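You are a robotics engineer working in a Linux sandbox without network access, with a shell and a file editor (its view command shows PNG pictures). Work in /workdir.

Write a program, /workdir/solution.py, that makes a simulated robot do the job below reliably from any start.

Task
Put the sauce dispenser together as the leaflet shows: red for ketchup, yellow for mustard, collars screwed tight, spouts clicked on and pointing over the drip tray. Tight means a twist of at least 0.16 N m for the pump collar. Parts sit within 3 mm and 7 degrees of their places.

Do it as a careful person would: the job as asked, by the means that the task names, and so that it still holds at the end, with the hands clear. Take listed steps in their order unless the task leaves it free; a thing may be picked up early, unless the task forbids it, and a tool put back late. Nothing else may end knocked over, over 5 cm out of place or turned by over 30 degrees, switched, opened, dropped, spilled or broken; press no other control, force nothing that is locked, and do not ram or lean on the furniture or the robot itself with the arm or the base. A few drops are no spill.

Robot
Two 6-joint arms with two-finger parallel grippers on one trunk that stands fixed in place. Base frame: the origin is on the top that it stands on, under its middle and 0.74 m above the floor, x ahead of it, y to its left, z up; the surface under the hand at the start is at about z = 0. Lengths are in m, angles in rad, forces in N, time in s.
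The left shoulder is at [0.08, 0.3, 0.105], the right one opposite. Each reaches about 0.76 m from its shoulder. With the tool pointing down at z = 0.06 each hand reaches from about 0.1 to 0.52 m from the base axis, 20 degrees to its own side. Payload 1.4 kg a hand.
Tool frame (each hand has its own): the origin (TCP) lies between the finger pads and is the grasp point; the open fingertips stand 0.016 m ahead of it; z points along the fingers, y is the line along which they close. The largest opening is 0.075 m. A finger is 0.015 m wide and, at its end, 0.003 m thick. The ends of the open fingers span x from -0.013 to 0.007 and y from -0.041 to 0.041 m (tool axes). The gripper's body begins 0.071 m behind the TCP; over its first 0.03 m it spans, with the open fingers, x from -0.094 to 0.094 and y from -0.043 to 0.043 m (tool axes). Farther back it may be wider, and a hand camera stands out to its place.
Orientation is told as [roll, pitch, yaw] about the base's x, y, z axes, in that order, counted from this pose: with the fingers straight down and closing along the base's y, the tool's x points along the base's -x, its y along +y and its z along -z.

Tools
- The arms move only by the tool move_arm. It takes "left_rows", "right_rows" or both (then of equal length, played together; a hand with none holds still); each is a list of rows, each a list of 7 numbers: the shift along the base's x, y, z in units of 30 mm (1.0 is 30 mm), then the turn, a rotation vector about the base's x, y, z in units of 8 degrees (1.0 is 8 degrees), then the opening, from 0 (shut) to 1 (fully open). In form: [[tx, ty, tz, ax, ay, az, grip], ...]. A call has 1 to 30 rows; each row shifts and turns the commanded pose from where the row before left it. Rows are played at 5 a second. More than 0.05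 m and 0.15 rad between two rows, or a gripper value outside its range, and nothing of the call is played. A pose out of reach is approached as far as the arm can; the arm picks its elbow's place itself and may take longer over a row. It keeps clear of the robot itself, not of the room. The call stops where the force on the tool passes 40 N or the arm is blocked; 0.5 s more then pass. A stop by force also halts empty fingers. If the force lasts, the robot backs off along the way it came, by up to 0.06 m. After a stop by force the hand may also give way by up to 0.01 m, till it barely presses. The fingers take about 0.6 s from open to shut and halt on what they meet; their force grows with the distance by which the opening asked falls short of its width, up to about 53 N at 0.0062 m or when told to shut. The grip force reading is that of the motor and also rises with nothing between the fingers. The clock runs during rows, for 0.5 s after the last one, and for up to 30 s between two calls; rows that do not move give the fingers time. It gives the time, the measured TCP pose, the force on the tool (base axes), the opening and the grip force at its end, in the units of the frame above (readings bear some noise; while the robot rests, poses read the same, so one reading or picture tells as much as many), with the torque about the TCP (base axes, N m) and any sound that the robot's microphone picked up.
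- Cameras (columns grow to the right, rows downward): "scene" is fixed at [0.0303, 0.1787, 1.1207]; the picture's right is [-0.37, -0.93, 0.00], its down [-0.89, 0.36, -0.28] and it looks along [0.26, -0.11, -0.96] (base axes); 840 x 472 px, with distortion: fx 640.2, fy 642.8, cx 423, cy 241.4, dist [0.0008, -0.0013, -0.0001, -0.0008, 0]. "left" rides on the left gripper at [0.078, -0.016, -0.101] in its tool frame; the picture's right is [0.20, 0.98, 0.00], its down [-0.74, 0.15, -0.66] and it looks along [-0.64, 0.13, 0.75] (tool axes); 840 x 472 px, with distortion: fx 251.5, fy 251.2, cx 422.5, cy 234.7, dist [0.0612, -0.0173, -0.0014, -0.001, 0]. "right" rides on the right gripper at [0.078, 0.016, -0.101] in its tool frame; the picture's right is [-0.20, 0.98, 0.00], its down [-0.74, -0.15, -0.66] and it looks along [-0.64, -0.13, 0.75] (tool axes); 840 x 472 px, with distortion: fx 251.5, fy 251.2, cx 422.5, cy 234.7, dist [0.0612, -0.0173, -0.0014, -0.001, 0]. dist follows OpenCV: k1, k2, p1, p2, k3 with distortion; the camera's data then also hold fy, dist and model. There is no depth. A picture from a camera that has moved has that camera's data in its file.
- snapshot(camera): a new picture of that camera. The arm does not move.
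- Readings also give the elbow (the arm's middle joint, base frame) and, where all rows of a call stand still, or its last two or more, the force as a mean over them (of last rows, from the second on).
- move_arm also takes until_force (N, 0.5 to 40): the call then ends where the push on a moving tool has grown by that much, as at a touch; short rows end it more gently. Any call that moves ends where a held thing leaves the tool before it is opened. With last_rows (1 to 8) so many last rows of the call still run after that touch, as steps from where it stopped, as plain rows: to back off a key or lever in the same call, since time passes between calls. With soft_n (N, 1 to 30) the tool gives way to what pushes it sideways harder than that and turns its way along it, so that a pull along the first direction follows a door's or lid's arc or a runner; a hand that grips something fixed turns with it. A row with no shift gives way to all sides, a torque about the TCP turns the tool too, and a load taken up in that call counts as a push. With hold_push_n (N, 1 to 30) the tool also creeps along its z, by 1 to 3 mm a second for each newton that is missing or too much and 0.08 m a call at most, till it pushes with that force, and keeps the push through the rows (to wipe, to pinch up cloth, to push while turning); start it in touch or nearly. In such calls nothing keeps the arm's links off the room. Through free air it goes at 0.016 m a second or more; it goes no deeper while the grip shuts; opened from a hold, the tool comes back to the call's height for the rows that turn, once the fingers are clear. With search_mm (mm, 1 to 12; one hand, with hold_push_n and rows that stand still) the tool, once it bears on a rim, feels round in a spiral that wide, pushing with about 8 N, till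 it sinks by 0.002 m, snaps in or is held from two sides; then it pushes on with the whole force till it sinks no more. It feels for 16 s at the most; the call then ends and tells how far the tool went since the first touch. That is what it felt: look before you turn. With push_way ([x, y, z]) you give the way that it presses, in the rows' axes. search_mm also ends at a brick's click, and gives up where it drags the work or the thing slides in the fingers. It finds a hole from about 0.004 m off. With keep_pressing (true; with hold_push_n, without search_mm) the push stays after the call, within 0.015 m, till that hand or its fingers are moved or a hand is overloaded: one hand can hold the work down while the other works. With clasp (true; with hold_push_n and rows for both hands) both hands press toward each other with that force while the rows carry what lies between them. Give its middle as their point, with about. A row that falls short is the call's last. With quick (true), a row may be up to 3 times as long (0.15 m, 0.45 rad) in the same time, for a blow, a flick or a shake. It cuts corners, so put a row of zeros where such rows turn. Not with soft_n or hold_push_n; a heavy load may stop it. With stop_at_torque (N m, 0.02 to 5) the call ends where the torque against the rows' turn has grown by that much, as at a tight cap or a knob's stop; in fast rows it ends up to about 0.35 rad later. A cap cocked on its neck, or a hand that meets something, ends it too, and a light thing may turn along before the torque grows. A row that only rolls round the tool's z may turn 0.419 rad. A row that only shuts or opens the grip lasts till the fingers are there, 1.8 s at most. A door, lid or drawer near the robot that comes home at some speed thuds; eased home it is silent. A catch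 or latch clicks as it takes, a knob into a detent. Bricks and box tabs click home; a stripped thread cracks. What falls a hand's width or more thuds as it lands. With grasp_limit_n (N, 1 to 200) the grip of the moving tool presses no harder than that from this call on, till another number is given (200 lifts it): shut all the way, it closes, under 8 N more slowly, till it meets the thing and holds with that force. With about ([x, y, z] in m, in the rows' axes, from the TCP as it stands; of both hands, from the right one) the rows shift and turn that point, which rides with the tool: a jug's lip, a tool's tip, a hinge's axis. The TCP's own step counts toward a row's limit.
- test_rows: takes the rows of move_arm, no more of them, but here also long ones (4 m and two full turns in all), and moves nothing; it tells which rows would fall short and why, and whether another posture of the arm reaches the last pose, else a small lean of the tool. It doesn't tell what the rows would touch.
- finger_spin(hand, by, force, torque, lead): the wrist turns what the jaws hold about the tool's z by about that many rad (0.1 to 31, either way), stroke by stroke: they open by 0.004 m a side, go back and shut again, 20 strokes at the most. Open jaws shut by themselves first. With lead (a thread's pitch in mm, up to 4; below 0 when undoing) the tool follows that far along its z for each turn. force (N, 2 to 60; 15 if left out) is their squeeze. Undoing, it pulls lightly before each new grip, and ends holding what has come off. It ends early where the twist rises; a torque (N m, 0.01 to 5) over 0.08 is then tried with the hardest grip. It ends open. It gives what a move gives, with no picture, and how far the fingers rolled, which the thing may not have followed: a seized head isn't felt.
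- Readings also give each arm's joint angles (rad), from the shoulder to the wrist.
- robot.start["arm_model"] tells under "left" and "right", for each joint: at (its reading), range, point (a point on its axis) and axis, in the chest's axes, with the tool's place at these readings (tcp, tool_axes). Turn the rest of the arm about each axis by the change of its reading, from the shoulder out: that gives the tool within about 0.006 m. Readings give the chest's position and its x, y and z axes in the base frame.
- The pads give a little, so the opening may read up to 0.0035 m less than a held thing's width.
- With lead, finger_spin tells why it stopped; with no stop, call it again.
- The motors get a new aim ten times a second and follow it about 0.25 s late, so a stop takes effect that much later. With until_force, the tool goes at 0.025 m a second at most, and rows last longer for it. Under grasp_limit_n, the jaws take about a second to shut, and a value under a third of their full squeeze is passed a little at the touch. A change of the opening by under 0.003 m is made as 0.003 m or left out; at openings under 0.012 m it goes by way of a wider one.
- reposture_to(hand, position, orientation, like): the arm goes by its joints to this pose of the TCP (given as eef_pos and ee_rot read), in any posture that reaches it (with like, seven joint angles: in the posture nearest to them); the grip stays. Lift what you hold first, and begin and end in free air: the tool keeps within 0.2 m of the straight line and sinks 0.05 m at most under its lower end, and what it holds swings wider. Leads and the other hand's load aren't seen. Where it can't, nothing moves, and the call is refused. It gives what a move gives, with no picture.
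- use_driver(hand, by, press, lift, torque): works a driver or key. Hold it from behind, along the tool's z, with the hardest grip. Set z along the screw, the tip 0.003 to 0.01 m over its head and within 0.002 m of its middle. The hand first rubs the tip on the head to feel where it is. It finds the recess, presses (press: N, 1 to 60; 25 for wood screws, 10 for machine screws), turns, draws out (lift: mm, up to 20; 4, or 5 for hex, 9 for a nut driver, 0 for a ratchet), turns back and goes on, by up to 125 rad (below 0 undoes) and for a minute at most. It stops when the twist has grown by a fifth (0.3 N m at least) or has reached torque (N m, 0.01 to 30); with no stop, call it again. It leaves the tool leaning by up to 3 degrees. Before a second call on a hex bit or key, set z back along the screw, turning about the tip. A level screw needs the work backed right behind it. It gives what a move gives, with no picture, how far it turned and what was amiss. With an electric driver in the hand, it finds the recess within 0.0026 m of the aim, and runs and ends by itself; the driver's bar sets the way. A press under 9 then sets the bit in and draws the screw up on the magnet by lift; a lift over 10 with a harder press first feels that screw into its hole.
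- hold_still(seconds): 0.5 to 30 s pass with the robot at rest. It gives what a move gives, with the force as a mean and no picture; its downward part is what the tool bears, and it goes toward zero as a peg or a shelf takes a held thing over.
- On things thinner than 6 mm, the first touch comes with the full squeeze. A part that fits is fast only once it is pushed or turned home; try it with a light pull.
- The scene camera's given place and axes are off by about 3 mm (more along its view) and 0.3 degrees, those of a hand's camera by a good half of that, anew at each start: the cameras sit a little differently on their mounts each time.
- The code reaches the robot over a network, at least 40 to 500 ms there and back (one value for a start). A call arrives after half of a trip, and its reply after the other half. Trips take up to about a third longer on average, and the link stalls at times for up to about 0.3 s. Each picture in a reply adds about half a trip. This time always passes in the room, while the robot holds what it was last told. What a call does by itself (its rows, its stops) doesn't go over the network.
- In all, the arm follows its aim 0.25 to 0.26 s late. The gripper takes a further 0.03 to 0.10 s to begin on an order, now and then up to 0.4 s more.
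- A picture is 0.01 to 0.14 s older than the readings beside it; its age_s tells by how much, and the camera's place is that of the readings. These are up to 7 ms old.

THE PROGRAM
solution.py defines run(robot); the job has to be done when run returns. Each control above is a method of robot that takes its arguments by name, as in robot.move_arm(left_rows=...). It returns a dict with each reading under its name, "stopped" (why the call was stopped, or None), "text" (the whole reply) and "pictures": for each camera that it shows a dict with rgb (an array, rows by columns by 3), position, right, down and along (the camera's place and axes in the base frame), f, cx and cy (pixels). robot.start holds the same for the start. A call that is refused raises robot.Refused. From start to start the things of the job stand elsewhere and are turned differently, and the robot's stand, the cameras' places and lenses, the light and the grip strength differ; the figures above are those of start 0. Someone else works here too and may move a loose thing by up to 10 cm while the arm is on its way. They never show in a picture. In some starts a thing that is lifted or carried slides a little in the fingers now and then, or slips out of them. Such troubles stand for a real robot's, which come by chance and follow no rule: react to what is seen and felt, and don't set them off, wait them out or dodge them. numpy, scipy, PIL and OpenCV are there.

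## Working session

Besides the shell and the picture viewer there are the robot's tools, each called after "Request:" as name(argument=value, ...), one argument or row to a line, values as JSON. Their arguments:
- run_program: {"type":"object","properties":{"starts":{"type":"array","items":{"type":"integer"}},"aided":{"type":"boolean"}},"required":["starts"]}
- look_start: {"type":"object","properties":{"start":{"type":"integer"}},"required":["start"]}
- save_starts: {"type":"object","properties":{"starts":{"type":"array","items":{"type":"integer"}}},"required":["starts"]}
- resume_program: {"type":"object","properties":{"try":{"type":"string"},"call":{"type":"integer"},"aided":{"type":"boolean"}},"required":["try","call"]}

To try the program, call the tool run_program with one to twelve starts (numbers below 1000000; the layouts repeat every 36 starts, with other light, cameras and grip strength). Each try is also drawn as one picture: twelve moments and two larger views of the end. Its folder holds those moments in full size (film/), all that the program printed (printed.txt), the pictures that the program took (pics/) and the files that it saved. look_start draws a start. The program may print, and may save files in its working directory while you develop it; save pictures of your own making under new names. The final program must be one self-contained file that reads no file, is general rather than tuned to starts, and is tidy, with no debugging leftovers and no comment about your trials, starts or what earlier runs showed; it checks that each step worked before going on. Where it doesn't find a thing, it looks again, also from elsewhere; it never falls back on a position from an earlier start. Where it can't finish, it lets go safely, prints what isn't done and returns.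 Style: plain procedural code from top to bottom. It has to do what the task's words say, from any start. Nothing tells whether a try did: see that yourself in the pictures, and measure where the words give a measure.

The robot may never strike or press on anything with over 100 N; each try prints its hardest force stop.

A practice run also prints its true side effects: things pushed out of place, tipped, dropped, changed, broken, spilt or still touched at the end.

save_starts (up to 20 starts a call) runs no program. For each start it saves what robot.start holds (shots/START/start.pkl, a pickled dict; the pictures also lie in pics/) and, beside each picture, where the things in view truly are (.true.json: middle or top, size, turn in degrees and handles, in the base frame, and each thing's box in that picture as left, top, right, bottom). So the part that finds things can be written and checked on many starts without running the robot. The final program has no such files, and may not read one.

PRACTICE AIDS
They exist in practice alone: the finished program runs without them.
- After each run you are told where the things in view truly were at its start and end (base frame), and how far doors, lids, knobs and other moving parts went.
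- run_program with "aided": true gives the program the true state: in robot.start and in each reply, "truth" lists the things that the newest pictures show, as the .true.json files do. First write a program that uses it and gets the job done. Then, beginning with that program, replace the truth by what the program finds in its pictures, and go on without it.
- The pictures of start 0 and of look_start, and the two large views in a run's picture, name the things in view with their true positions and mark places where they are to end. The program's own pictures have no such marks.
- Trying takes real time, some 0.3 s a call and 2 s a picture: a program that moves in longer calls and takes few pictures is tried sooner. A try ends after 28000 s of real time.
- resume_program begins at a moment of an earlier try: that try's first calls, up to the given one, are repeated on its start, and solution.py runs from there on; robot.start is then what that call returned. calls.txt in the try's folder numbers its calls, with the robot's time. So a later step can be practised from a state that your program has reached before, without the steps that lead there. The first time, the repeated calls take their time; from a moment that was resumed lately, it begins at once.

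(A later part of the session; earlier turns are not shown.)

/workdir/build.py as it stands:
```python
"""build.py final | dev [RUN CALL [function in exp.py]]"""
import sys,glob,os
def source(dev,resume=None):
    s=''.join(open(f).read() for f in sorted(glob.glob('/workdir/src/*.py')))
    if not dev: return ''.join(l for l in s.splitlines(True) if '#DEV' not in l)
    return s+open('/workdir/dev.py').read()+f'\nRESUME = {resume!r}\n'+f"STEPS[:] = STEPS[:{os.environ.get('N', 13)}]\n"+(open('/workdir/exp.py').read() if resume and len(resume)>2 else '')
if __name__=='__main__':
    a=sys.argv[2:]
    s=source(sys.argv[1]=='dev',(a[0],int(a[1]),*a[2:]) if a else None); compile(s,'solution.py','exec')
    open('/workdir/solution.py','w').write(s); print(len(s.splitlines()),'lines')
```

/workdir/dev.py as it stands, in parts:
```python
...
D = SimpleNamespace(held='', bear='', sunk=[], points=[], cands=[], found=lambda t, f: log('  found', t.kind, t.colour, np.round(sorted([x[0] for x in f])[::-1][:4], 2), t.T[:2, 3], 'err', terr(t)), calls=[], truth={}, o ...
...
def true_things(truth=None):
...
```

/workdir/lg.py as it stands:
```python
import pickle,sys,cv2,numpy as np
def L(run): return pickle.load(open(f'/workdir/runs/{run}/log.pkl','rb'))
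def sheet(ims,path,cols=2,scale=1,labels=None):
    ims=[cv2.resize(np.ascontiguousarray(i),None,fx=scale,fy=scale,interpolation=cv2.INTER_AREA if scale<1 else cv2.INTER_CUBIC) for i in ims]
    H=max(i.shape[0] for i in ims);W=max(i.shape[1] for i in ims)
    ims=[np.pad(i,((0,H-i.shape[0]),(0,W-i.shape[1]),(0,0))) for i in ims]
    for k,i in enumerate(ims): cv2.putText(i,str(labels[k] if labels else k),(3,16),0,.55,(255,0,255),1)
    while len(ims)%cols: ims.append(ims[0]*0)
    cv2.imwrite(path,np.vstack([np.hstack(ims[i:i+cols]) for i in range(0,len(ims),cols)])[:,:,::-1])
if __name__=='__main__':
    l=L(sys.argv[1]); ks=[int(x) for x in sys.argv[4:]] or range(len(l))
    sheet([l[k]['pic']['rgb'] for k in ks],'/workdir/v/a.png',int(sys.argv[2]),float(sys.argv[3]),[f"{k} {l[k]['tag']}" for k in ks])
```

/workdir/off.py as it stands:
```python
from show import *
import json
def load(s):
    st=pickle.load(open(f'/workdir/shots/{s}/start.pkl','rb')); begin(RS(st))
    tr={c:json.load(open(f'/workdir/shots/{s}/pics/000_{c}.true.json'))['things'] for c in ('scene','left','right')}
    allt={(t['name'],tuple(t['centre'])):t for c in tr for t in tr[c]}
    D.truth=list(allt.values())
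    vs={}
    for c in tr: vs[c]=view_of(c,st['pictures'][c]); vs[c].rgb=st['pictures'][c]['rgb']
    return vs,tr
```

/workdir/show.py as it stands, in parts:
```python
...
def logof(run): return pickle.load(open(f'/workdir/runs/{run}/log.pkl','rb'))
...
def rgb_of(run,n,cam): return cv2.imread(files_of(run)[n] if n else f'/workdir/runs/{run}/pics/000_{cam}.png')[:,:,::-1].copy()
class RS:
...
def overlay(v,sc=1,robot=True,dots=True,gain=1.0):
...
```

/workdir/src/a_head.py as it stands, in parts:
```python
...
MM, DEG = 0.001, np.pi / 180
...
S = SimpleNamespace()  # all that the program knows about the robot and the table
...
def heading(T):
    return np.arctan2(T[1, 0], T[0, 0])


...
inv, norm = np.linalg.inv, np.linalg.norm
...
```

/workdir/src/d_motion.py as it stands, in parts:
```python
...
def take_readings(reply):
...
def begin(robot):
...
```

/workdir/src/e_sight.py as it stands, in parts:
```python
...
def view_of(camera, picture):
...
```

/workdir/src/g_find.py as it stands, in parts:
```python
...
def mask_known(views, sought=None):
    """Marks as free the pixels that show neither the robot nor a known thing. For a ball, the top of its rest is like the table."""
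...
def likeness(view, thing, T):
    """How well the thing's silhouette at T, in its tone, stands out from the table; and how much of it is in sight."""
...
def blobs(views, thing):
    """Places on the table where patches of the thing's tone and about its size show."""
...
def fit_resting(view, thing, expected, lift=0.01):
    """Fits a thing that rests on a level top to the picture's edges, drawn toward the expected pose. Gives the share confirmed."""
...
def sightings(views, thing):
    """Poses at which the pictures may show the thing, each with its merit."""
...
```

```bash
cd /workdir; sed -n 215,640p src/j_handle.py
```

```text
    return PLACES[place] @ shift(z=PARTS[kind].seat)


def fitted(kind, place):
    return next((t for t in S.things if t.state == "fitted" and t.kind == kind and t.place == place), None)


def past_held(view):
    """The picture without the pixels at and near what its hand holds."""
    thing, mask = S.held[view.camera], view.robot.astype(np.uint8)
    for pixels in silhouettes(view, thing.kind, thing.T) if thing else []:
        paint(mask, pixels)
    return SimpleNamespace(**{**vars(view), "robot": cv2.dilate(mask, np.ones((5, 5))) > 0})


def take_bearings(hand, place, but=None):
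    """Looks, and corrects the hand's believed pose by the dispenser in the picture."""
    view = look(hand)
    frame = S.dispenser.T @ PLACES[place] @ shift(z=0.1 * (place != "front"))
    undo = inv(S.slack[hand])
    add_slack(view, undo)
    marks = [S.dispenser] + [t for t in S.things if t.state == "fitted" and t.kind in ("barrel", "collar") and t is not but]
    motion, match = refit(past_held(view), marks, frame, [4, 4, 3, 0.5, 0.5, 0.7], difference(undo @ frame, frame))
    add_slack(view, inv(motion))
    D.bear = f"bear {match:.2f} {difference(motion @ frame, frame) / [MM, MM, MM, DEG, DEG, DEG]}"  #DEV
    if match < 0.45:
        mark("nobearing", view)  #DEV
        log(D.bear)  #DEV
        S.slack[hand] = np.eye(4)
        lose(S.dispenser)
        raise Setback("the dispenser is no longer where it was")
    return view


def find_mouth(view, kind, place):
    """The pose in which a part just meets its place: over the barrel's bore, or over the top of the rod."""
    mouth = S.dispenser.T @ PLACES[place] @ shift(z=PARTS[kind].entry)
    if kind in ("collar", "spout"):
        plunger, upright = fitted("plunger", place), S.dispenser.T @ seat_of("plunger", place)
        fit_near(view, plunger, upright, upright, [0.6, 0.6, 0.3, 1.5, 1.5, 0.01], 0.4)
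        mouth[:2, 3] = apply(plunger.T, POINTS["plunger"].max(0) * [0, 0, 1])[:2]
        log("  rod", (mouth[:2, 3] - upright[:2, 3]) / MM)  #DEV
    return mouth


def sinking_slope(hand):
    """The way that the held part's foot takes when the shoulder alone moves, for each unit of height."""
    arc = jacobian(hand, S.held[hand].in_hand[:3, 3])[:3, 1]
    return arc / arc[2]


def line_up(hand, place, goal, capture):
    """Brings the held part to a little over the goal, from where the shoulder alone will take it there."""
    thing = S.held[hand]
    tilt, spin = {"tray": (0.06, 0.09), "spout": (0.015, 0.03)}.get(thing.kind, (0.015, 0.003))
    within = np.clip(0.35 * capture, 0.45 * MM, 1 * MM)

    def state():
        slope, weights = sinking_slope(hand), np.diag([1, 1, 0.2, tilt, tilt, spin])
        weights[:2, 2] = -slope[:2]
        over = shift(*slope * 4.5 * MM) @ goal
        error = weights @ difference(over, thing.T)
        return over, weights, max(norm(error[:2]) / within, norm(error[2:]) / (0.9 * MM))

    trims = 0  #DEV
    for looks in range(8):
        view = take_bearings(hand, place)
        if thing.kind not in SHINY:
            check_held(view)
        if state()[2] < 1 + 0.1 * looks:
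            break
        S.synced[hand] &= looks % 3 != 2
        for _ in range(4):
            over, weights, miss = state()
            if miss < 0.9:
                break
            trims += 1  #DEV
            if norm(over[:3, 3] - thing.T[:3, 3]) > 8 * MM:
                glide(hand, over @ inv(thing.in_hand))
            else:
                trim(hand, over @ inv(thing.in_hand), thing.in_hand[:3, 3], weights)
    mark("hover", view)  #DEV
    log("  lined", looks, trims, round(state()[2], 1), D.bear, D.held, "rel", rel_err(thing))  #DEV
    need(holding(hand), f"the {thing.kind} slipped out of the fingers")
    need(state()[2] < 3, f"the {thing.kind} can't be lined up")


def search(hand, width):
    """Feels round in a spiral till the held part sinks into its hole."""
    take_readings(S.robot.move_arm(**{hand + "_rows": [[0.0] * 6 + [S.grip[hand]]] * 5}, hold_push_n=5, search_mm=width, push_way=[0, 0, -1]))
    S.command, S.synced = dict(S.q), dict.fromkeys(SIDE, False)


def come_down(hand, place, goal, capture):
    """Takes the held part straight over the goal and lines it up there."""
    thing = S.held[hand]
    if thing.kind == "collar":
        settle(hand, shift(z=thing.T[2, 3] - goal[2, 3]) @ goal @ inv(thing.in_hand), 3 * MM)
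    glide(hand, shift(z=9 * MM) @ goal @ inv(thing.in_hand))
    line_up(hand, place, goal, capture)


def enter(hand, place, view, mouth, depth, capture):
    """Feels the held part into the mouth. Each miss narrows down how wrong the pictures are, and so the next aim."""
    thing = S.held[hand]
    random = np.random.default_rng(0)
    ray = (mouth[:3, 3] - view.T[:3, 3]) / norm(mouth[:3, 3] - view.T[:3, 3])
    errors = (0.7 * random.standard_t(4, (1500, 3)) + 1.3 * random.standard_t(4, (1500, 1)) * ray) * MM
    odds, aim = np.ones(len(errors)), np.zeros(3)

    def inside():
        return thing.T[2, 3] < mouth[2, 3] + aim[2] - depth

    for _ in range(9):
        log("  high", D.bear, D.held, "rel", rel_err(thing), "aim", aim / MM)  #DEV
        come_down(hand, place, shift(*aim) @ mouth, capture)
        D.sunk = []  #DEV
        above, slope = thing.T[:3, 3] - mouth[:3, 3], sinking_slope(hand)
        entered = sink(hand, inside)
        met = above + slope * (thing.T[2, 3] - mouth[2, 3] - above[2])
        log("  sunk", entered, D.sunk, (thing.T[:3, 3] - mouth[:3, 3]) / MM, met / MM)  #DEV
        if not entered and capture < 1.2 * MM:
            search(hand, 7 if thing.kind == "spring" else 4)
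            entered = inside() and norm(thing.T[:2, 3] - mouth[:2, 3]) < 9 * MM
            log("  searched", entered, (thing.T[:3, 3] - mouth[:3, 3]) / MM, rel_err(thing))  #DEV
        if entered:
            return aim * [1, 1, 0]
        true = met + errors
        odds *= (0.1 + ramp(norm(true[:, :2], axis=1) / capture, 0.6, 1.2)) / (1 + ((true[:, 2] + 0.7 * MM) / (1.5 * MM)) ** 2) ** 2
        chances = (norm(errors[:300, None, :2] - errors[:, :2], axis=2) < capture) @ odds
        aim = -np.r_[errors[chances.argmax(), :2], odds @ errors[:, 2] / odds.sum()]
        glide(hand, shift(z=16 * MM) @ tool_now(hand))
        check_held(take_bearings(hand, place))
    raise Setback(f"the {thing.kind} won't go into its place")


def lower(hand, goal):
    """Lowers the held part to the goal in short steps. Gives how far above it the part is stopped."""
    thing = S.held[hand]
    for _ in range(12):
        height = thing.T[2, 3] - goal[2, 3]
        step = min(height, 12 * MM)
        if height < 1.5 * MM:
            break
        glide(hand, shift(z=height - step) @ goal @ inv(thing.in_hand), 5 * MM)
        if thing.T[2, 3] - goal[2, 3] > height - 0.3 * step:
            break
    log("  lowered", (thing.T[:3, 3] - goal[:3, 3]) / MM, S.reply[hand + "_force"])  #DEV
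    return thing.T[2, 3] - goal[2, 3]


def push_command(hand, point, force):
    """The change of the joint commands that makes a point of the tool push down with the force."""
    return -force * jacobian(hand, point)[2] / STIFFNESS


# The tray's way in: toward its far end, toward the front, over the rim (mm); its far end's dip, its front's dip (shares of the whole).
TRAY_WAY = np.array([[-7, 6, 7, 0, 0], [-7, -4, 7, 0, 0], [-7, -4, 2, 1, 1], [8, -4, 2, 1, 1], [6, -4, -6, 0.5, 1], [2, 7, -5, 0.5, 1],
                     [0, 5, -5, 0.5, 0], [0, 0, -4, 0.5, 0]])


def lay_in(hand, place):
    """Feels the recess's rim with the tray, then slides it aslant against the far and the front wall and lays it flat."""
    tray, recess = S.held[hand], S.dispenser.T @ PLACES[place]
    edge = shift(inv(tray.in_hand)[0, 3], POINTS["tray"][:, 1].min())  # its bottom edge under the fingers
    far = -np.sign(edge[0, 3])

    def at(along, across, height, pitch, roll):
        return recess @ shift(far * along * MM, -across * MM, height * MM) @ edge @ turn("y", far * pitch * DEG) @ turn("x", roll * DEG) @ inv(edge)

    def touch():
        D.sunk = []  #DEV
        sink(hand, lambda: (tray.T @ edge)[2, 3] < -4 * MM)
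        mark("slid", look(hand)), log("  touch", D.sunk, (inv(recess) @ tray.T @ edge)[:3, 3] / MM, rel_err(tray), brief(truth_of(tray)))  #DEV
        return (tray.T @ edge)[2, 3] / MM

    rolls = np.array([12, 9, 6, 3])
    rolls = rolls[np.isfinite(strain(hand, at(0, 5, 6, 3, rolls) @ inv(tray.in_hand), 0, tray))]
    need(len(rolls), "no room to dip the tray into its recess")
    for _ in range(3):
        come_down(hand, place, at(*TRAY_WAY[0, :2], PARTS["tray"].entry / MM, 0, 0), PARTS["tray"].capture)
        rim = touch()
        for station in TRAY_WAY * [1, 1, 1, 5, rolls[0]] + [0, 0, rim, 0, 0]:
            for _ in range(2):
                glide(hand, at(*station) @ inv(tray.in_hand), 3 * MM)
            log("  slid", station, difference(inv(recess) @ tray.T @ edge, edge) / [MM, MM, MM, DEG, DEG, DEG], S.reply[hand + "_force"])  #DEV
        if touch() < rim - 3.5:
            return
        glide(hand, shift(z=25 * MM) @ tool_now(hand))
        check_held(take_bearings(hand, place))
    raise Setback("the tray won't go into its recess")


def click_on(hand):
    """Presses the spout down, harder and harder, till it clicks."""
    foot, snaps = S.held[hand].in_hand[:3, 3], S.snaps
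    for force in (3, 6, 9, 12, 15, 18, 21, 25, 29):
        down = np.linalg.solve(jacobian(hand, foot), [0, 0, -3 * MM, 0, 0, 0])
        resync(hand)
        send(hand, [S.q[hand] + DROOP + push_command(hand, foot, force) + down + (abs(down) > 0.002) * np.sign(down) * FRICTION] * 2)
        log("  press", force, S.reply[hand + "_force"], round(S.held[hand].T[2, 3] / MM, 1))  #DEV
        if S.snaps > snaps:
            break
    relax(hand)
    need(S.snaps > snaps, "the spout doesn't click on")


def check_seated(hand, thing, place):
    """Looks whether the part that was let go is in its place."""
    view = take_bearings(hand, place)
    seat = S.dispenser.T @ seat_of(thing.kind, place)
    if thing.kind in SHINY:
        barrel = fitted("barrel", place)
        match = refine(view, [barrel], barrel.T, [0.5] * 6, reaches=(2, 2))[1]
        log("  mouth", round(match, 2), D.bear)  #DEV
        mark("seated", view)  #DEV
        need(match > 0.4, f"the {thing.kind} didn't drop into the barrel")
        return
    thing.T = shift(z=9 * MM) @ seat if thing.kind == "collar" else seat
    find_nozzle(view, thing)
    start, tilt = thing.T, 5 if thing.kind == "collar" else 2
    match = fit_near(view, thing, start, start, [1.5, 1.5, 3, tilt, tilt, 2 if thing.kind in HEADINGS else 0.01])
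    off = difference(thing.T, start)
    log("  seated", round(match, 2), off / [MM, MM, MM, DEG, DEG, DEG], D.bear, brief(truth_of(thing)))  #DEV
    mark("seated", view)  #DEV
    rise = (apply(thing.T, POINTS[thing.kind]) - apply(start, POINTS[thing.kind]))[:, 2].max()
    need(match > 0.4 and norm(off[:2]) < 4 * MM and rise < (6 if thing.kind == "collar" else 4) * MM, f"the {thing.kind} isn't in its place")


def fit(hand, place):
    thing = S.held[hand]
    how = PARTS[thing.kind]
    go_to(hand, S.dispenser.T @ PLACES[place] @ shift(z=approach_height(thing.kind)) @ inv(thing.in_hand))
    view = take_bearings(hand, place)
    if thing.kind != "ball":
        check_held(view)
    mark("high", view)  #DEV
    if thing.kind == "tray":
        lay_in(hand, place)
    elif thing.kind == "ball":
        come_down(hand, place, S.dispenser.T @ PLACES[place] @ shift(z=how.entry), how.capture)
    else:
        aim = enter(hand, place, view, find_mouth(view, thing.kind, place), 6.5 * MM, how.capture)
        if thing.kind == "collar":
            aim = enter(hand, place, view, S.dispenser.T @ PLACES[place] @ shift(z=BARREL_MOUTH), 5 * MM, 0.8 * MM)
        need(lower(hand, shift(*aim) @ S.dispenser.T @ PLACES[place] @ shift(z=how.release)) < 8 * MM, f"the {thing.kind} jams")
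    if thing.kind == "spout":
        click_on(hand)
    let_go(hand)
    if thing.kind in SHINY:
        thing.T = S.dispenser.T @ seat_of(thing.kind, place)
    check_seated(hand, thing, place)
    if thing.kind != "collar":
        thing.T = S.dispenser.T @ seat_of(thing.kind, place)
    thing.state, thing.place, thing.seat = "fitted", place, inv(S.dispenser.T) @ thing.T


# ---------------------------------------------------------------- screwing a collar down

SCREW_OPENING, PITCH = 68 * MM, 3 * MM


def plan_strokes(collar, place):
    """The hand, the hold and the angles about the neck that give a long stroke."""
    angles, best = np.arange(-360, 360, 5) * DEG, None
    low, high = (S.dispenser.T @ seat_of("collar", place) @ shift(z=z) @ turn("z", angles[:72]) for z in (0, 11 * MM))
    for hand in SIDE:
        for hold in PARTS["collar"].holds[::2]:
            cost = np.max([strain(hand, tools, SCREW_OPENING, collar) for tools in (low @ hold, high @ hold)], axis=0)
            cost = np.tile(cost, 2)
            for count in (25, 21, 17, 13, 9, 6):
                worst = np.lib.stride_tricks.sliding_window_view(cost, count).max(1)
                total = worst.min() + 25 / count + 0.5 * np.arccos(-hold[2, 2]) ** 2
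                if np.isfinite(total) and (best is None or total < best.cost):
                    best = SimpleNamespace(cost=total, hand=hand, hold=hold, angles=angles[worst.argmin():][:count])
    need(best, "no hand can turn the collar")
    return best


def is_tight(hand, hold, idle):
    """Twists the collar with the full grip. True if it resists well beyond the idle torque of a free stroke."""
    set_grip(hand, 0)
    for _ in range(5):
        before = tool_now(hand)
        neck = shift(*(before @ inv(hold))[:3, 3])
        resync(hand)
        if not send(hand, leading(hand, joints_for(hand, neck @ turn("z", [-0.055]) @ inv(neck) @ before))):
            break
        gave, twist = -difference(tool_now(hand), before)[5], S.reply[hand + "_torque"][2]
        log("  twist", round(gave, 3), twist, idle)  #DEV
        if twist > max(idle, 0.1) + 0.3:
            return True
        if gave > 0.04 and twist < idle + 0.1:
            break
    return False


def screw_down(place):
    """Turns the collar clockwise in strokes. The light grip is a clutch: it slips rather than strip the thread."""
    collar = fitted("collar", place)
    plan = plan_strokes(collar, place)
    hand, angles = plan.hand, plan.angles
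    log("SCREW", hand, round(np.arccos(-plan.hold[2, 2]) / DEG), angles[[0, -1]] / DEG, round(plan.cost, 2))  #DEV
    seat = S.dispenser.T @ seat_of("collar", place)

    def upright():
        return shift(z=max(collar.T[2, 3] - seat[2, 3], 0)) @ seat

    def tools(angles):
        return upright() @ turn("z", angles) @ plan.hold

    def measure():
        view, before = take_bearings(hand, place, collar), collar.T
        match = fit_near(view, collar, upright(), upright(), [0.5, 0.5, 2, 1, 1, 0.01])
        mark("screw", view)  #DEV
        log("  collar", round(match, 2), round((collar.T[2, 3] - seat[2, 3]) / MM, 1), D.bear[:9], brief(truth_of(collar)))  #DEV
        collar.T = collar.T if match > 0.35 else before
        collar.seat = inv(S.dispenser.T) @ collar.T
        need(match > 0.35, "the collar can't be seen on its neck")
        return collar.T[2, 3] - seat[2, 3]

    park(OTHER[hand])
    set_grip(hand, SCREW_OPENING)
    half = len(angles) // 2
    go_to(hand, stand_off(hand, tools(angles[half]), collar))
    measure()
    need(glide(hand, tools(angles[half])), "the hand can't get to the collar")
    back, smooth, tight, idle = angles[half:], True, False, []
    for stroke in range(int(2000 * DEG / np.ptp(angles))):
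        follow(hand, joints_for(hand, tools(back[1::2])))
        if stroke % 3 == 0:
            settle(hand, tools(angles[-1]), 3 * MM)
            measure()
        settle(hand, tools(angles[-1]), 1.5 * MM)
        set_grip(hand, 0, 12)
        need(abs(S.opening[hand] - PARTS["collar"].width) < 5 * MM, "the fingers missed the collar")
        if not smooth or collar.T[2, 3] - seat[2, 3] < 2.5 * MM:
            tight = is_tight(hand, plan.hold, np.median(idle or 0.1))
            if tight:
                break
            set_grip(hand, 0, 12)
        resync(hand)
        smooth = send(hand, leading(hand, joints_for(hand, tools(angles[-2::-1]))) + push_command(hand, np.zeros(3), 3))
        idle.append(S.reply[hand + "_torque"][2])
        smooth = smooth and idle[-1] < 0.2
        log("  stroke", round(S.reply[hand + "_grasp_force"], 1), S.reply[hand + "_torque"], S.reply[hand + "_force"])  #DEV
        relax(hand)
        set_grip(hand, SCREW_OPENING)
        collar.T, back = shift(z=-PITCH * np.ptp(angles) / (2 * np.pi)) @ collar.T, angles
    relax(hand)
    set_grip(hand, SCREW_OPENING)
    follow(hand, joints_for(hand, tools(angles[-2:half - 1:-1] if tight else angles[1:half + 1])))
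    back_off(hand)
    need(tight and measure() < 4 * MM, "the collar isn't screwed down tight")
    collar.T, collar.seat = seat, seat_of("collar", place)


# ---------------------------------------------------------------- aiming a spout

def views_onto(part):
    """Pictures that may show a fitted part, with bearings taken: the scene camera's, then the hands' from place after place."""
    for hand in SIDE:
        park(hand)
    view = look("scene")
    motion, match = refine(view, [S.dispenser], S.dispenser.T, [3, 3, 0.1, 0.1, 0.1, 2])
    if match > 0.45:
        view.T = inv(motion) @ view.T
        yield view
    for hand in sorted(SIDE, key=lambda hand: abs(norm(part.T[:3, 3] - base_of(hand)) - 0.45)):
        S.slack[hand] = np.eye(4)
        for q in lookouts(hand, middle_of(part)):
            if travel(hand, q):
                yield take_bearings(hand, part.place)
        park(hand)


def measure_aim(spout):
    """By what angle a fitted spout is turned from pointing straight over the tray."""
    seat = S.dispenser.T @ seat_of("spout", spout.place)
    for view in views_onto(spout):
        before = spout.T
        seen = find_nozzle(view, spout) > 0.55 and fit_near(view, spout, spout.T, spout.T, [1.5, 1.5, 1, 0.5, 0.5, 4]) > 0.45
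        angle, spout.T = heading(inv(seat) @ spout.T), before
        log("  aim", view.camera, seen, round(angle / DEG, 1), brief(truth_of(spout)), brief(truth_of(S.dispenser))), mark("aim", view)  #DEV
        if seen:
            spout.T, spout.seat = seat @ turn("z", angle), seat_of("spout", spout.place) @ turn("z", angle)
            return angle
    raise Setback("the spout can't be seen on its rod")


def turn_spout(spout, angle):
    goal = spout.T @ turn("z", angle)
    plan = S.plan = cheapest(spout, options(spout, spout.T, 0), options(spout, goal, 0), goal)
    hand, opening = plan.hand, PARTS["spout"].opening
    need(np.isfinite(plan.cost), "no hand can turn the spout")
    log("TURN", hand, round(plan.cost, 2), round(np.arccos(-plan.take[2, 2]) / DEG), round(angle / DEG, 1))  #DEV
    park(OTHER[hand])
    set_grip(hand, opening)
    go_to(hand, stand_off(hand, plan.take, spout))
    for _ in range(2):
        take_bearings(hand, spout.place)
        settle(hand, plan.take)
    need(norm(difference(plan.take, tool_now(hand))[:3]) < 3 * MM, "the hand can't get to the spout")
    set_grip(hand, 0, 25)
    glide(hand, plan.put, 4 * MM)
    settle(hand, plan.put, tries=2)
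    log("  turned", difference(tool_now(hand), plan.put) / [MM, MM, MM, DEG, DEG, DEG], S.reply[hand + "_force"], S.reply[hand + "_torque"])  #DEV
    relax(hand)
    set_grip(hand, opening)
    spout.T = goal
    back_off(hand)


def aim_spouts():
    """Turns the fitted spouts on their rods till they point over the tray."""
    spouts = [thing for thing in S.things if thing.state == "fitted" and thing.kind == "spout"]
    for _ in range(8):
        angle, spout = max(((measure_aim(spout), spout) for spout in spouts), key=lambda aim: abs(aim[0]))
        if abs(angle) < 3.5 * DEG:
            return
        turn_spout(spout, np.clip(-angle, -25 * DEG, 25 * DEG))
    raise Setback("a spout doesn't point over the tray")
```

```bash
cd /workdir; cat show.py cp.py ed.py; ls runs/024_start3 runs/024_start3/pics | head -50
```

```text
"""show.py RUN [-s scale] [-c cols] [-z x0,y0,x1,y1] [-r] idx...   (no idx: list)"""
import sys,pickle,glob,argparse
import build
from lg import sheet
exec(compile(build.source(True),'sol','exec'))
def logof(run): return pickle.load(open(f'/workdir/runs/{run}/log.pkl','rb'))
import functools,os
@functools.lru_cache(None)
def files_of(run):
    fs=sorted((f for f in glob.glob(f'/workdir/runs/{run}/pics/*.png') if int(os.path.basename(f).split('_')[0])>0),key=lambda f:int(os.path.basename(f).split('_')[0]))
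    ns=[p['rgb'] for c in logof(run)['calls'][1:] if isinstance(c[2],dict) for p in (c[2].get('pictures') or {}).values()]
    return dict(zip(ns[::-1],fs[::-1]))
def rgb_of(run,n,cam): return cv2.imread(files_of(run)[n] if n else f'/workdir/runs/{run}/pics/000_{cam}.png')[:,:,::-1].copy()
class RS:
    def __init__(s,start): s.start=start
def restore(run,lg,m):
    begin(RS(lg.get('first') or lg['calls'][0][2]))
    S.missing=[]; D.truth=m['truth']
    S.things,S.q,S.opening,S.calibration=m['things'],dict(m['q']),m['opening'],m['calibration']
    vars(S).update(m.get('extra',{}))
    S.dispenser=next((t for t in S.things if t.kind=='dispenser'),None)
    rgb=rgb_of(run,m['n'],m['camera'])
    v=SimpleNamespace(camera=m['camera'],T=m['T'],f=m['f'],centre=m['centre'],dist=m['dist'],rgb=rgb,tones=None,n=m['n'],image=cv2.GaussianBlur(rgb.astype(np.float32),(0,0),.6))
    v.q=S.q.get(m['camera']); v.robot=np.unpackbits(m['robot']).reshape(rgb.shape[:2])>0 if 'robot' in m else robot_mask(v)
    return v
def overlay(v,sc=1,robot=True,dots=True,gain=1.0):
    im=cv2.resize(np.clip(v.rgb*gain,0,255).astype(np.uint8),None,fx=sc,fy=sc,interpolation=cv2.INTER_CUBIC)
    if robot:
        cs,_=cv2.findContours(cv2.resize(v.robot.astype(np.uint8),None,fx=sc,fy=sc,interpolation=0),cv2.RETR_LIST,cv2.CHAIN_APPROX_NONE); cv2.drawContours(im,cs,-1,(255,0,255),1)
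    for t in S.things if dots else []:
        e=edge_terms(v,t,t.T[:3,3],2)
        if e:
            for u in e.pixels: cv2.circle(im,tuple(np.round((u+.5)*sc-.5).astype(int)),0 if sc<2.5 else 1,(0,255,0) if t.state!='held' else (0,255,255),-1)
    return im
def crop(run,n,kind,size=520,gain=1.3,dots=True,k=1.1,v=None,t=None):
    if v is None:
        lg=logof(run); m=[m for m in lg['views'] if m['n']==n][-1]; v=restore(run,lg,m)
    if t is None: t=min((t for t in S.things if t.kind==kind),key=lambda t:norm(middle_of(t)-apply(v.T,np.array([0,0,.13]))))
    p=middle_of(t); d=(p-v.T[:3,3])@v.T[:3,2]; u=project(v,p); sc=size/2/(RADIUS[t.kind]/d*v.f[0]*k)
    im=cv2.warpAffine(np.clip(v.rgb*float(gain),0,255).astype(np.uint8),np.array([[sc,0,size/2-sc*u[0]],[0,sc,size/2-sc*u[1]]]),(size,size),flags=cv2.INTER_CUBIC)
    for t in S.things if dots else []:
        e=edge_terms(v,t,t.T[:3,3],2)
        for w in e.pixels if e else []: cv2.circle(im,tuple(np.round((w-u)*sc+size/2).astype(int)),1,(0,255,0),-1)
    return im
if __name__=='__main__':
    ap=argparse.ArgumentParser();ap.add_argument('run');ap.add_argument('idx',nargs='*',type=int);ap.add_argument('-s',type=float,default=1);ap.add_argument('-c',type=int,default=2)
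    ap.add_argument('-z');ap.add_argument('-r',action='store_true');ap.add_argument('-p',action='store_true');ap.add_argument('-g',type=float,default=1.0);a=ap.parse_args()
    lg=logof(a.run)
    if not a.idx: print(' '.join(f"{m['n']}:{m['tag']}" for m in lg['views'])); sys.exit()
    ims=[];labels=[]
    for n in a.idx:
        m=[m for m in lg['views'] if m['n']==n][-1]
        im=overlay(restore(a.run,lg,m),a.s,a.r,not a.p,a.g)
        if a.z: x0,y0,x1,y1=[int(int(x)*a.s) for x in a.z.split(',')]; im=im[y0:y1,x0:x1]
        ims.append(im);labels.append(f"{n} {m['tag']}")
    sheet(ims,'/workdir/v/a.png',a.c,1,labels)
from show import *
def at(run,n=None,upto=None):
    """State at checkpoint n (last if None), with readings of call upto."""
    lg=logof(run); pts=lg['points']; p=pts[-1] if n is None else [p for p in pts if p[0]==n][0]
    vars(S).update(p[2]); set_room(np.unpackbits(p[2]['room']).reshape(MAP_SIZE)>0)
    calls=[c for c in lg['calls'] if isinstance(c[2],dict)]
    n0=first_n(run); take_readings([c for c in calls[:(upto or p[0])-n0+1] if 'left_ee_rot' in c[2]][-1][2]); S.robot=None
    return lg,p[1]
def first_n(run):
    lg=logof(run); calls=[c for c in lg['calls'] if isinstance(c[2],dict)]
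    for i,c in enumerate(calls):
        if c[0]=='snapshot': return list(c[2]['pictures'].values())[0]['rgb']-i
def roomimg(sc=4):
    h=(S.room==0).sum(2); im=cv2.applyColorMap((h*7).astype(np.uint8),cv2.COLORMAP_JET)[:,:,::-1].copy(); im[h==0]=255
    im=cv2.resize(im[::-1,::-1],None,fx=sc,fy=sc,interpolation=0)
    px=lambda p:(int((0.9-p[1])/CELL*sc-sc/2),int((1.0-p[0])/CELL*sc-sc/2))
    for t in S.things:
        cv2.polylines(im,[cv2.convexHull(np.array([px(p) for p in apply(t.T,POINTS[t.kind])]))],True,(0,0,0),1)
    for hd in SIDE:
        c,r=arm_balls(hd,S.q[hd],hand_balls(hd,S.opening[hd]))
        for a,b in zip(c,r): cv2.circle(im,px(a),int(b/CELL*sc),(255,0,255),1)
    return im
def trace(run,hand,a,b):
    lg=logof(run); calls=[c for c in lg['calls'] if isinstance(c[2],dict)]; n0=first_n(run); q0=None
    for n in range(a,b+1):
        c=calls[n-n0]
        if hand+'_ee_rot' not in c[2]: print(n,c[0]); continue
        q=solve_joints(hand,read_pose(c[2],hand))
        print(n,c[0][:4],((q-q0)*1e3).round(0) if q0 is not None else q,np.round(np.multiply(c[2][hand+'_eef_pos'],1e3),1),c[2][hand+'_force'],c[2][hand+'_torque'],c[2]['stopped'] or ''); q0=q
def sub(f,a,b,n=1):
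    import glob
    f=glob.glob('/workdir/src/'+f+'*')[0] if not f.endswith('.py') else '/workdir/'+f
    s=open(f).read(); assert s.count(a)==n,(f,a,s.count(a)); open(f,'w').write(s.replace(a,b))
def cut(f,a,b,new):
    """Replaces from a up to (not including) b; b None: to the end."""
    import glob
    f=glob.glob('/workdir/src/'+f+'*')[0] if not f.endswith('.py') else '/workdir/'+f
    s=open(f).read(); assert s.count(a)==1,(f,a,s.count(a)); i=s.index(a); j=len(s) if b is None else s.index(b,i+1)
    open(f,'w').write(s[:i]+new+s[j:])
runs/024_start3:
calls.txt
dbg.txt
film
film.png
log.pkl
pics
printed.txt
solution.py

runs/024_start3/pics:
000_left.json
000_left.png
000_right.json
000_right.png
000_scene.json
000_scene.png
010_scene.json
010_scene.png
016_scene.json
016_scene.png
020_left.json
020_left.png
024_left.json
024_left.png
030_right.json
030_right.png
034_right.json
034_right.png
037_right.json
037_right.png
044_left.json
044_left.png
051_right.json
051_right.png
058_left.json
058_left.png
065_right.json
065_right.png
071_right.json
071_right.png
078_right.json
078_right.png
084_right.json
084_right.png
091_right.json
091_right.png
```

```bash
cd /workdir; cat > t.py <<'E'
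from show import *
import glob
fs=sorted(glob.glob('runs/024_start3/pics/*.png'))
fs=[f for f in fs if not f.endswith(('000_left.png','000_right.png'))][:12]
ims=[cv2.resize(cv2.imread(f)[:,:,::-1],None,fx=.7,fy=.7,interpolation=cv2.INTER_AREA) for f in fs]
sheet(ims,'/workdir/v/a.png',3,1,[f.split('/')[-1] for f in fs])
E
python3 t.py; grep -h "MAP\|calibration \|cpu\|SETBACK" runs/024_start{7,2,11,12,13,14,15}/dbg.txt | sed -E 's/array//g; s/ +/ /g' | cut -c1-230
```

```text
[14 19s] MAP [('plunger', ([10.7, 4.9, -0. ])), ('spout', ([ 9.1, 3.1, -0. , -0.5])), ('rest', None), ('collar', ([10.2, 4.7, -0. ])), ('barrel', ([ 40.4, -11.5, -0.5])), ('ball', ([379. , 435. , -0.5]))] missing ['spout', 'barrel
[36 59s] calibration [0.66 0.62 0.67 0.61 0.82 0.71 0. 0.65 0.66]
[36 59s] MAP [('tray', ([ 5.7, -4.9, 1.3, -0.1])), ('barrel', ([ 7.9, -0.4, -0.5]))] missing ['plunger']
[73 133s] calibration [0.82 0.81 0.86 0.76 0.83 0.86 0. 0.49 0.81 0.84 0.8 0.82 0.81 0.85 0.74 0.8 0.74 0.79 0.75]
[73 133s] MAP [] missing ['plunger']
[240 412s] cpu 81 rss 533
[14 20s] MAP [('rest', None), ('spring', ([5., 5., 0.]))] missing []
[33 60s] calibration [0.8 0.82 0.82 0.86 0.86 0.89 0.72 0.81]
[33 60s] MAP [] missing []
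[68 131s] calibration [0.8 0.81 0.82 0.86 0.87 0.9 0.72 0.79 0.84 0.82 0.87 0.89 0.83 0.85 0.82 0.69 0.83 0.87]
[68 131s] MAP [] missing []
[84 162s] SETBACK no room to dip the tray into its recess
[112 202s] SETBACK no room to dip the tray into its recess
[195 308s] cpu 53 rss 420
[14 20s] MAP [('rest', None)] missing []
[36 58s] calibration [0.84 0.86 0.86 0.94 0.91 0.85 0. 0.79 0.86]
[36 58s] MAP [] missing ['plunger']
[70 127s] calibration [0.84 0.86 0.86 0.94 0.91 0.87 0. 0.78 0.86 0.86 0.89 0.86 0.84 0.87 0.83 0.83 0.86 0.79 0.82]
[70 127s] MAP [] missing ['plunger']
[200 362s] cpu 70 rss 560
[14 19s] MAP [] missing []
[36 57s] calibration [0.82 0.83 0.83 0.8 0.72 0.77 0. 0.84 0.82]
[36 57s] MAP [] missing []
[70 127s] calibration [0.82 0.83 0.83 0.78 0.72 0.78 0. 0.83 0.81 0.77 0.77 0.72 0.8 0.74 0.77 0.77 0.82 0.71 0.81]
[70 127s] MAP [] missing []
[80 150s] SETBACK the tray is no longer where it was
[220 333s] SETBACK the tray won't go into its recess
[292 426s] cpu 56 rss 417
[14 21s] MAP [('rest', None)] missing []
[36 62s] calibration [0.79 0.81 0.8 0.79 0.86 0.89 0. 0.86 0.88]
[36 62s] MAP [] missing []
[72 138s] calibration [0.79 0.8 0.79 0.79 0.87 0.89 0. 0.85 0.88 0.85 0.85 0.85 0.88 0.83 0.87 0.87 0.86 0.87 0.84]
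[72 138s] MAP [] missing []
[137 240s] cpu 48 rss 431
[14 19s] MAP [('rest', None)] missing []
[36 57s] calibration [0.77 0.79 0.8 0.7 0.87 0.82 0. 0.89 0.83]
[36 57s] MAP [] missing []
[70 128s] calibration [0.76 0.79 0.8 0.69 0.87 0.83 0. 0.89 0.83 0.84 0.82 0.83 0.86 0.84 0.82 0.81 0.84 0.86 0.82]
[70 128s] MAP [] missing []
[128 215s] cpu 47 rss 434
[14 24s] MAP [('tray', ([-1.4, -7.8, 1.2, -1. ])), ('rest', None)] missing []
[36 70s] calibration [0.84 0.85 0.84 0. 0.78 0.83 0.85 0.77 0.79]
[36 70s] MAP [('rest', None)] missing []
[70 150s] calibration [0.83 0.84 0.83 0. 0.78 0.84 0.85 0.77 0.79 0.8 0.79 0.83 0.8 0.76 0.79 0.78 0.82 0.78 0.81]
[70 150s] MAP [('rest', None)] missing []
[146 280s] cpu 49 rss 433
```

View /workdir/v/a.png

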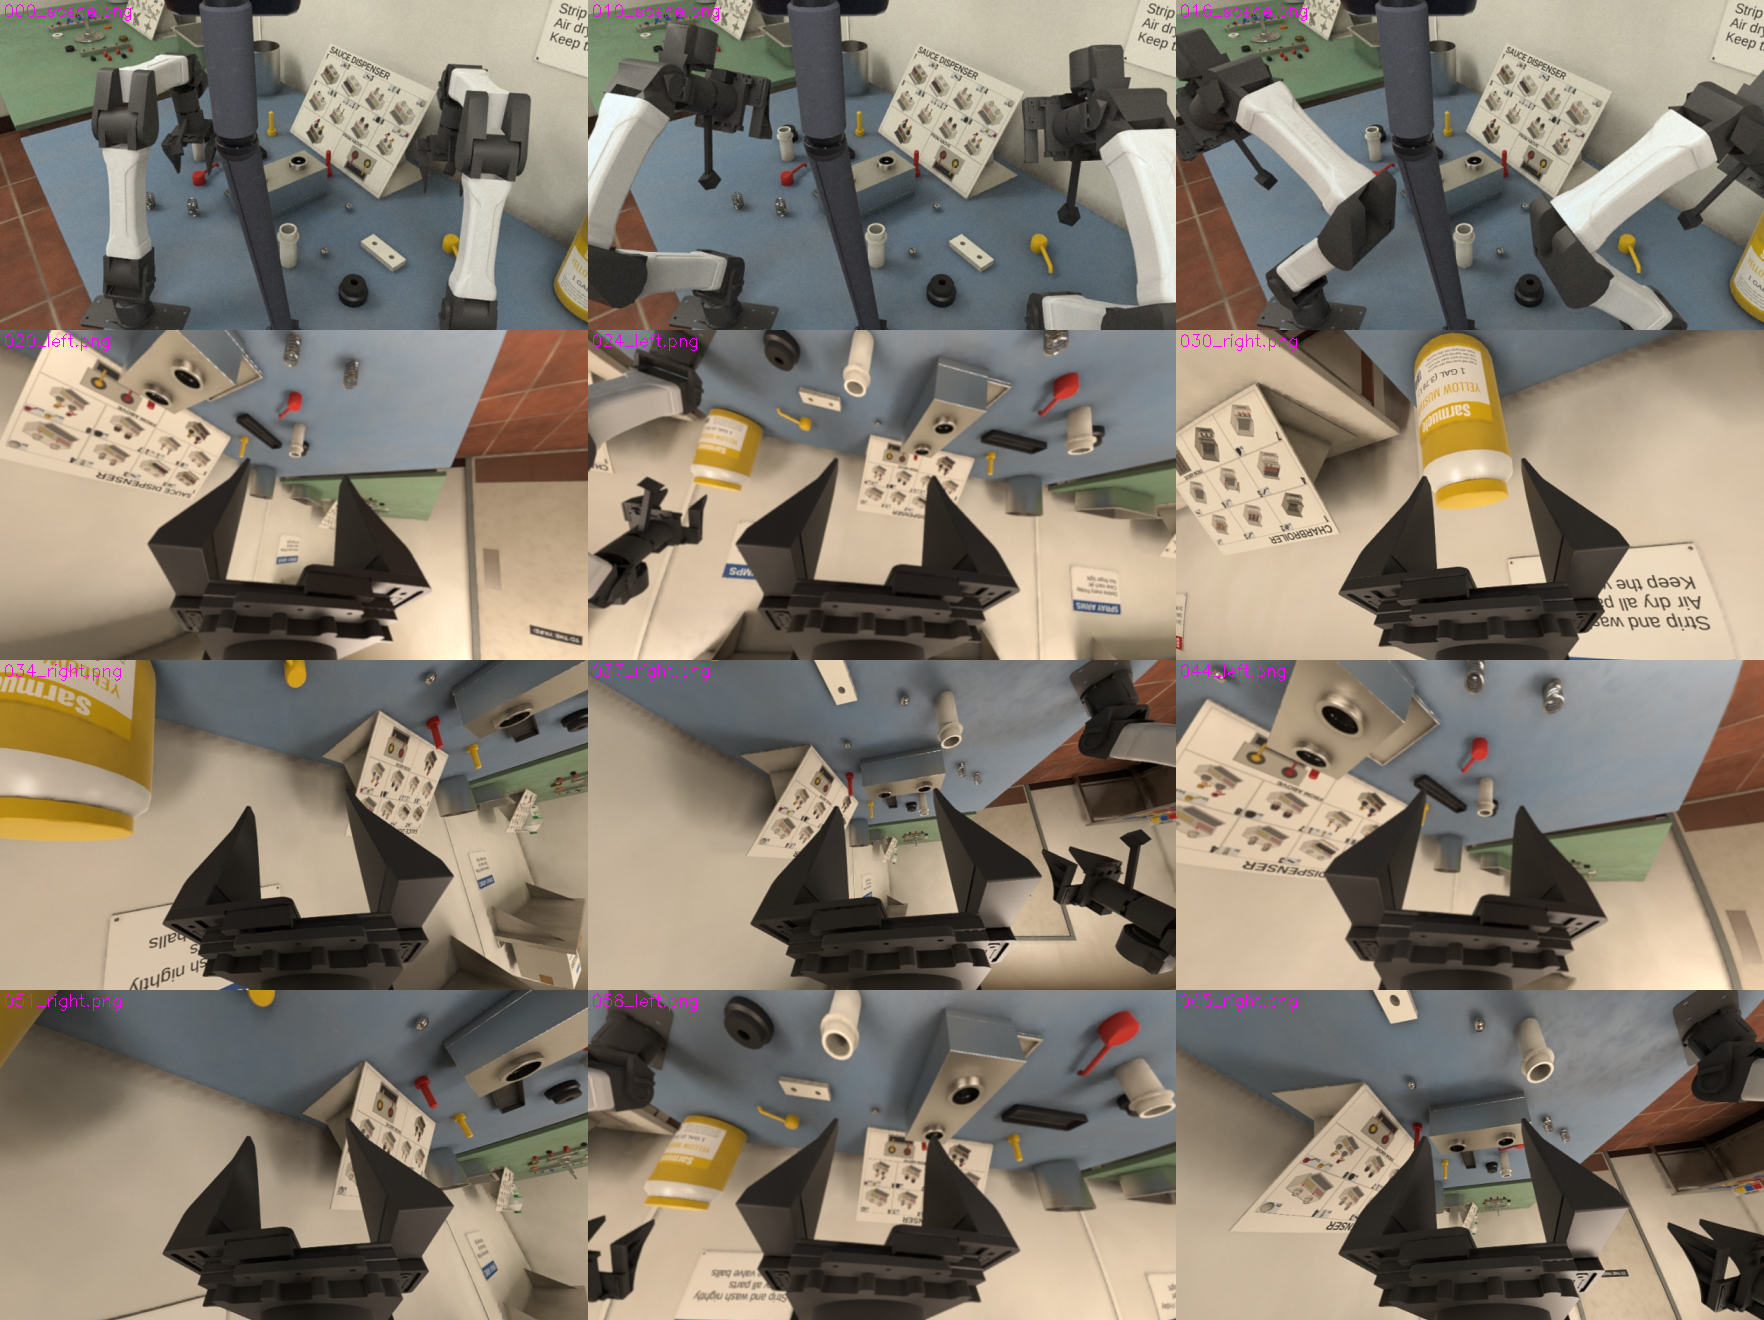

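```bash
cd /workdir; cat > rp.py <<'E'
"""Offline replay of a try's survey pictures."""
from show import *
def shots(run):
    lg=logof(run); begin(RS(lg['calls'][0][2])); D.truth=lg['calls'][0][2].get('truth')
    out=[(0,'scene',lg['calls'][0][2],lg['calls'][0][2])]; last=lg['calls'][0][2]
    for c in lg['calls'][1:]:
        if not isinstance(c[2],dict): continue
        if 'left_ee_rot' in c[2]: last=c[2]
        if c[0]=='snapshot':
            cam=c[1]['camera']; out.append((c[2]['pictures'][cam]['rgb'],cam,c[2],last))
    return out
def mkview(run,s):
    n,cam,rep,last=s; take_readings(last); D.n=n
    p=dict(rep['pictures'][cam]); p['rgb']=rgb_of(run,n,cam); v=view_of(cam,p); v.rgb=p['rgb']
    for t in rep.get('truth') or []:
        if not any(t['name']==u['name'] and norm(np.subtract(t['centre'],u['centre']))<.01 for u in D.truth): D.truth=D.truth+[t]
    return v
E
cat > t.py <<'E'
from rp import *
run='024_start3'; sh=shots(run); vs=[mkview(run,s) for s in sh]
Tt=[T for k,T,t in true_things() if k=='dispenser'][0]; print(Tt[:3,3],heading(Tt)/DEG)
d=S.dispenser
mask_known(vs,d)
for v in vs[:3]:
    d.T=Tt; print(v.n,v.camera,np.round(likeness(v,d,Tt),2), round(fit_resting(v,d,Tt),2))
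print(np.round(blobs(vs[:3],d),2))
D.cands=[]; list(sightings(vs[:3],d))
for c in D.cands: print(np.round(c[2:4],2),c[4][:2,3],round(heading(c[4])/DEG))
ims=[(np.float32(vs[1].tone)*255).astype(np.uint8)[...,None].repeat(3,2)]
d.T=Tt; S.things=[d]; ims.append(overlay(vs[1]))
sheet(ims,'v/a.png',2,1,['tone','model'])
E
python3 t.py; grep -n "def \|^S\b" t1.py | head; cat t1.py
```

```text
[0.468 0.114 0.   ] 135.0
0 scene [0.37 0.38] 0.82
9 scene [0.36 0.38] 0.84
14 scene [0.36 0.38] 0.84
[[ 0.48 -0.16  0.  ]
 [ 0.55  0.85  0.  ]
 [ 0.49  0.03  0.  ]
 [ 0.56  0.34  0.  ]
 [ 0.2  -0.15  0.  ]
 [ 0.32  0.25  0.  ]]
[0.21 0.5 ] [0.544 0.33 ] -156
[0.26 0.37] [0.561 0.3  ] -134
[0.24 0.49] [0.598 0.298] 8
[0.18 0.26] [ 0.149 -0.173] -155
[0.2  0.27] [ 0.258 -0.162] 0
[0.14 0.26] [ 0.184 -0.166] -64
[0.19 0.32] [ 0.136 -0.17 ] -12
[0.14 0.25] [ 0.231 -0.153] -83
[0.19 0.36] [0.551 0.283] -94
[0.17 0.3 ] [ 0.172 -0.19 ] -132
[0.16 0.41] [0.592 0.311] -40
[0.17 0.32] [ 0.502 -0.15 ] -128
[0.18 0.34] [ 0.146 -0.121] 172
[0.18 0.36] [0.594 0.29 ] -58
from off import *
import time
res={}; t0=time.time()
D.found=lambda t,f:0
for s in [int(a) for a in sys.argv[1:]] or range(36):
    vs,tr=load(s); v=vs['scene']; out=[]; D.cands=[]
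    D.truth=tr['scene']; tt=true_things()
    update_map([v])
    for t in S.things:
        e=terr(t); ok=e is not None and norm(e[:2])<16 and (len(e)<4 or abs(e[3])<8)
        mask_known([v],t); sc,sh=evidence([v],t,t.T)
        res.setdefault(t.kind,[]).append((ok,sc))
        if not ok: out.append(f"F:{t.kind[:4]}{sc:.2f}/{sh:.1f}"+(f"y{e[3]:.0f}" if e is not None and len(e)>3 and norm(e[:2])<60 else ''))
    for k,T,x in tt:
        if not any(t.kind==k and norm(t.T[:2,3]-T[:2,3])<.016 for t in S.things):
            nt=new_thing(k,"red" if k in("plunger","spout") else None); mask_known([v],nt); sh=likeness(v,nt,T)[1]
            if sh>.45: out.append(f"M:{k[:4]}{sh:.1f}")
    if out: print(s,*out,end=' | ',flush=True)
print('\n',time.time()-t0)
for k,r in res.items():
    r=np.array(r); g=r[:,0]>0; print(k,g.sum(),np.percentile(r[g,1],[0,10,50]).round(2),end='; ')
```

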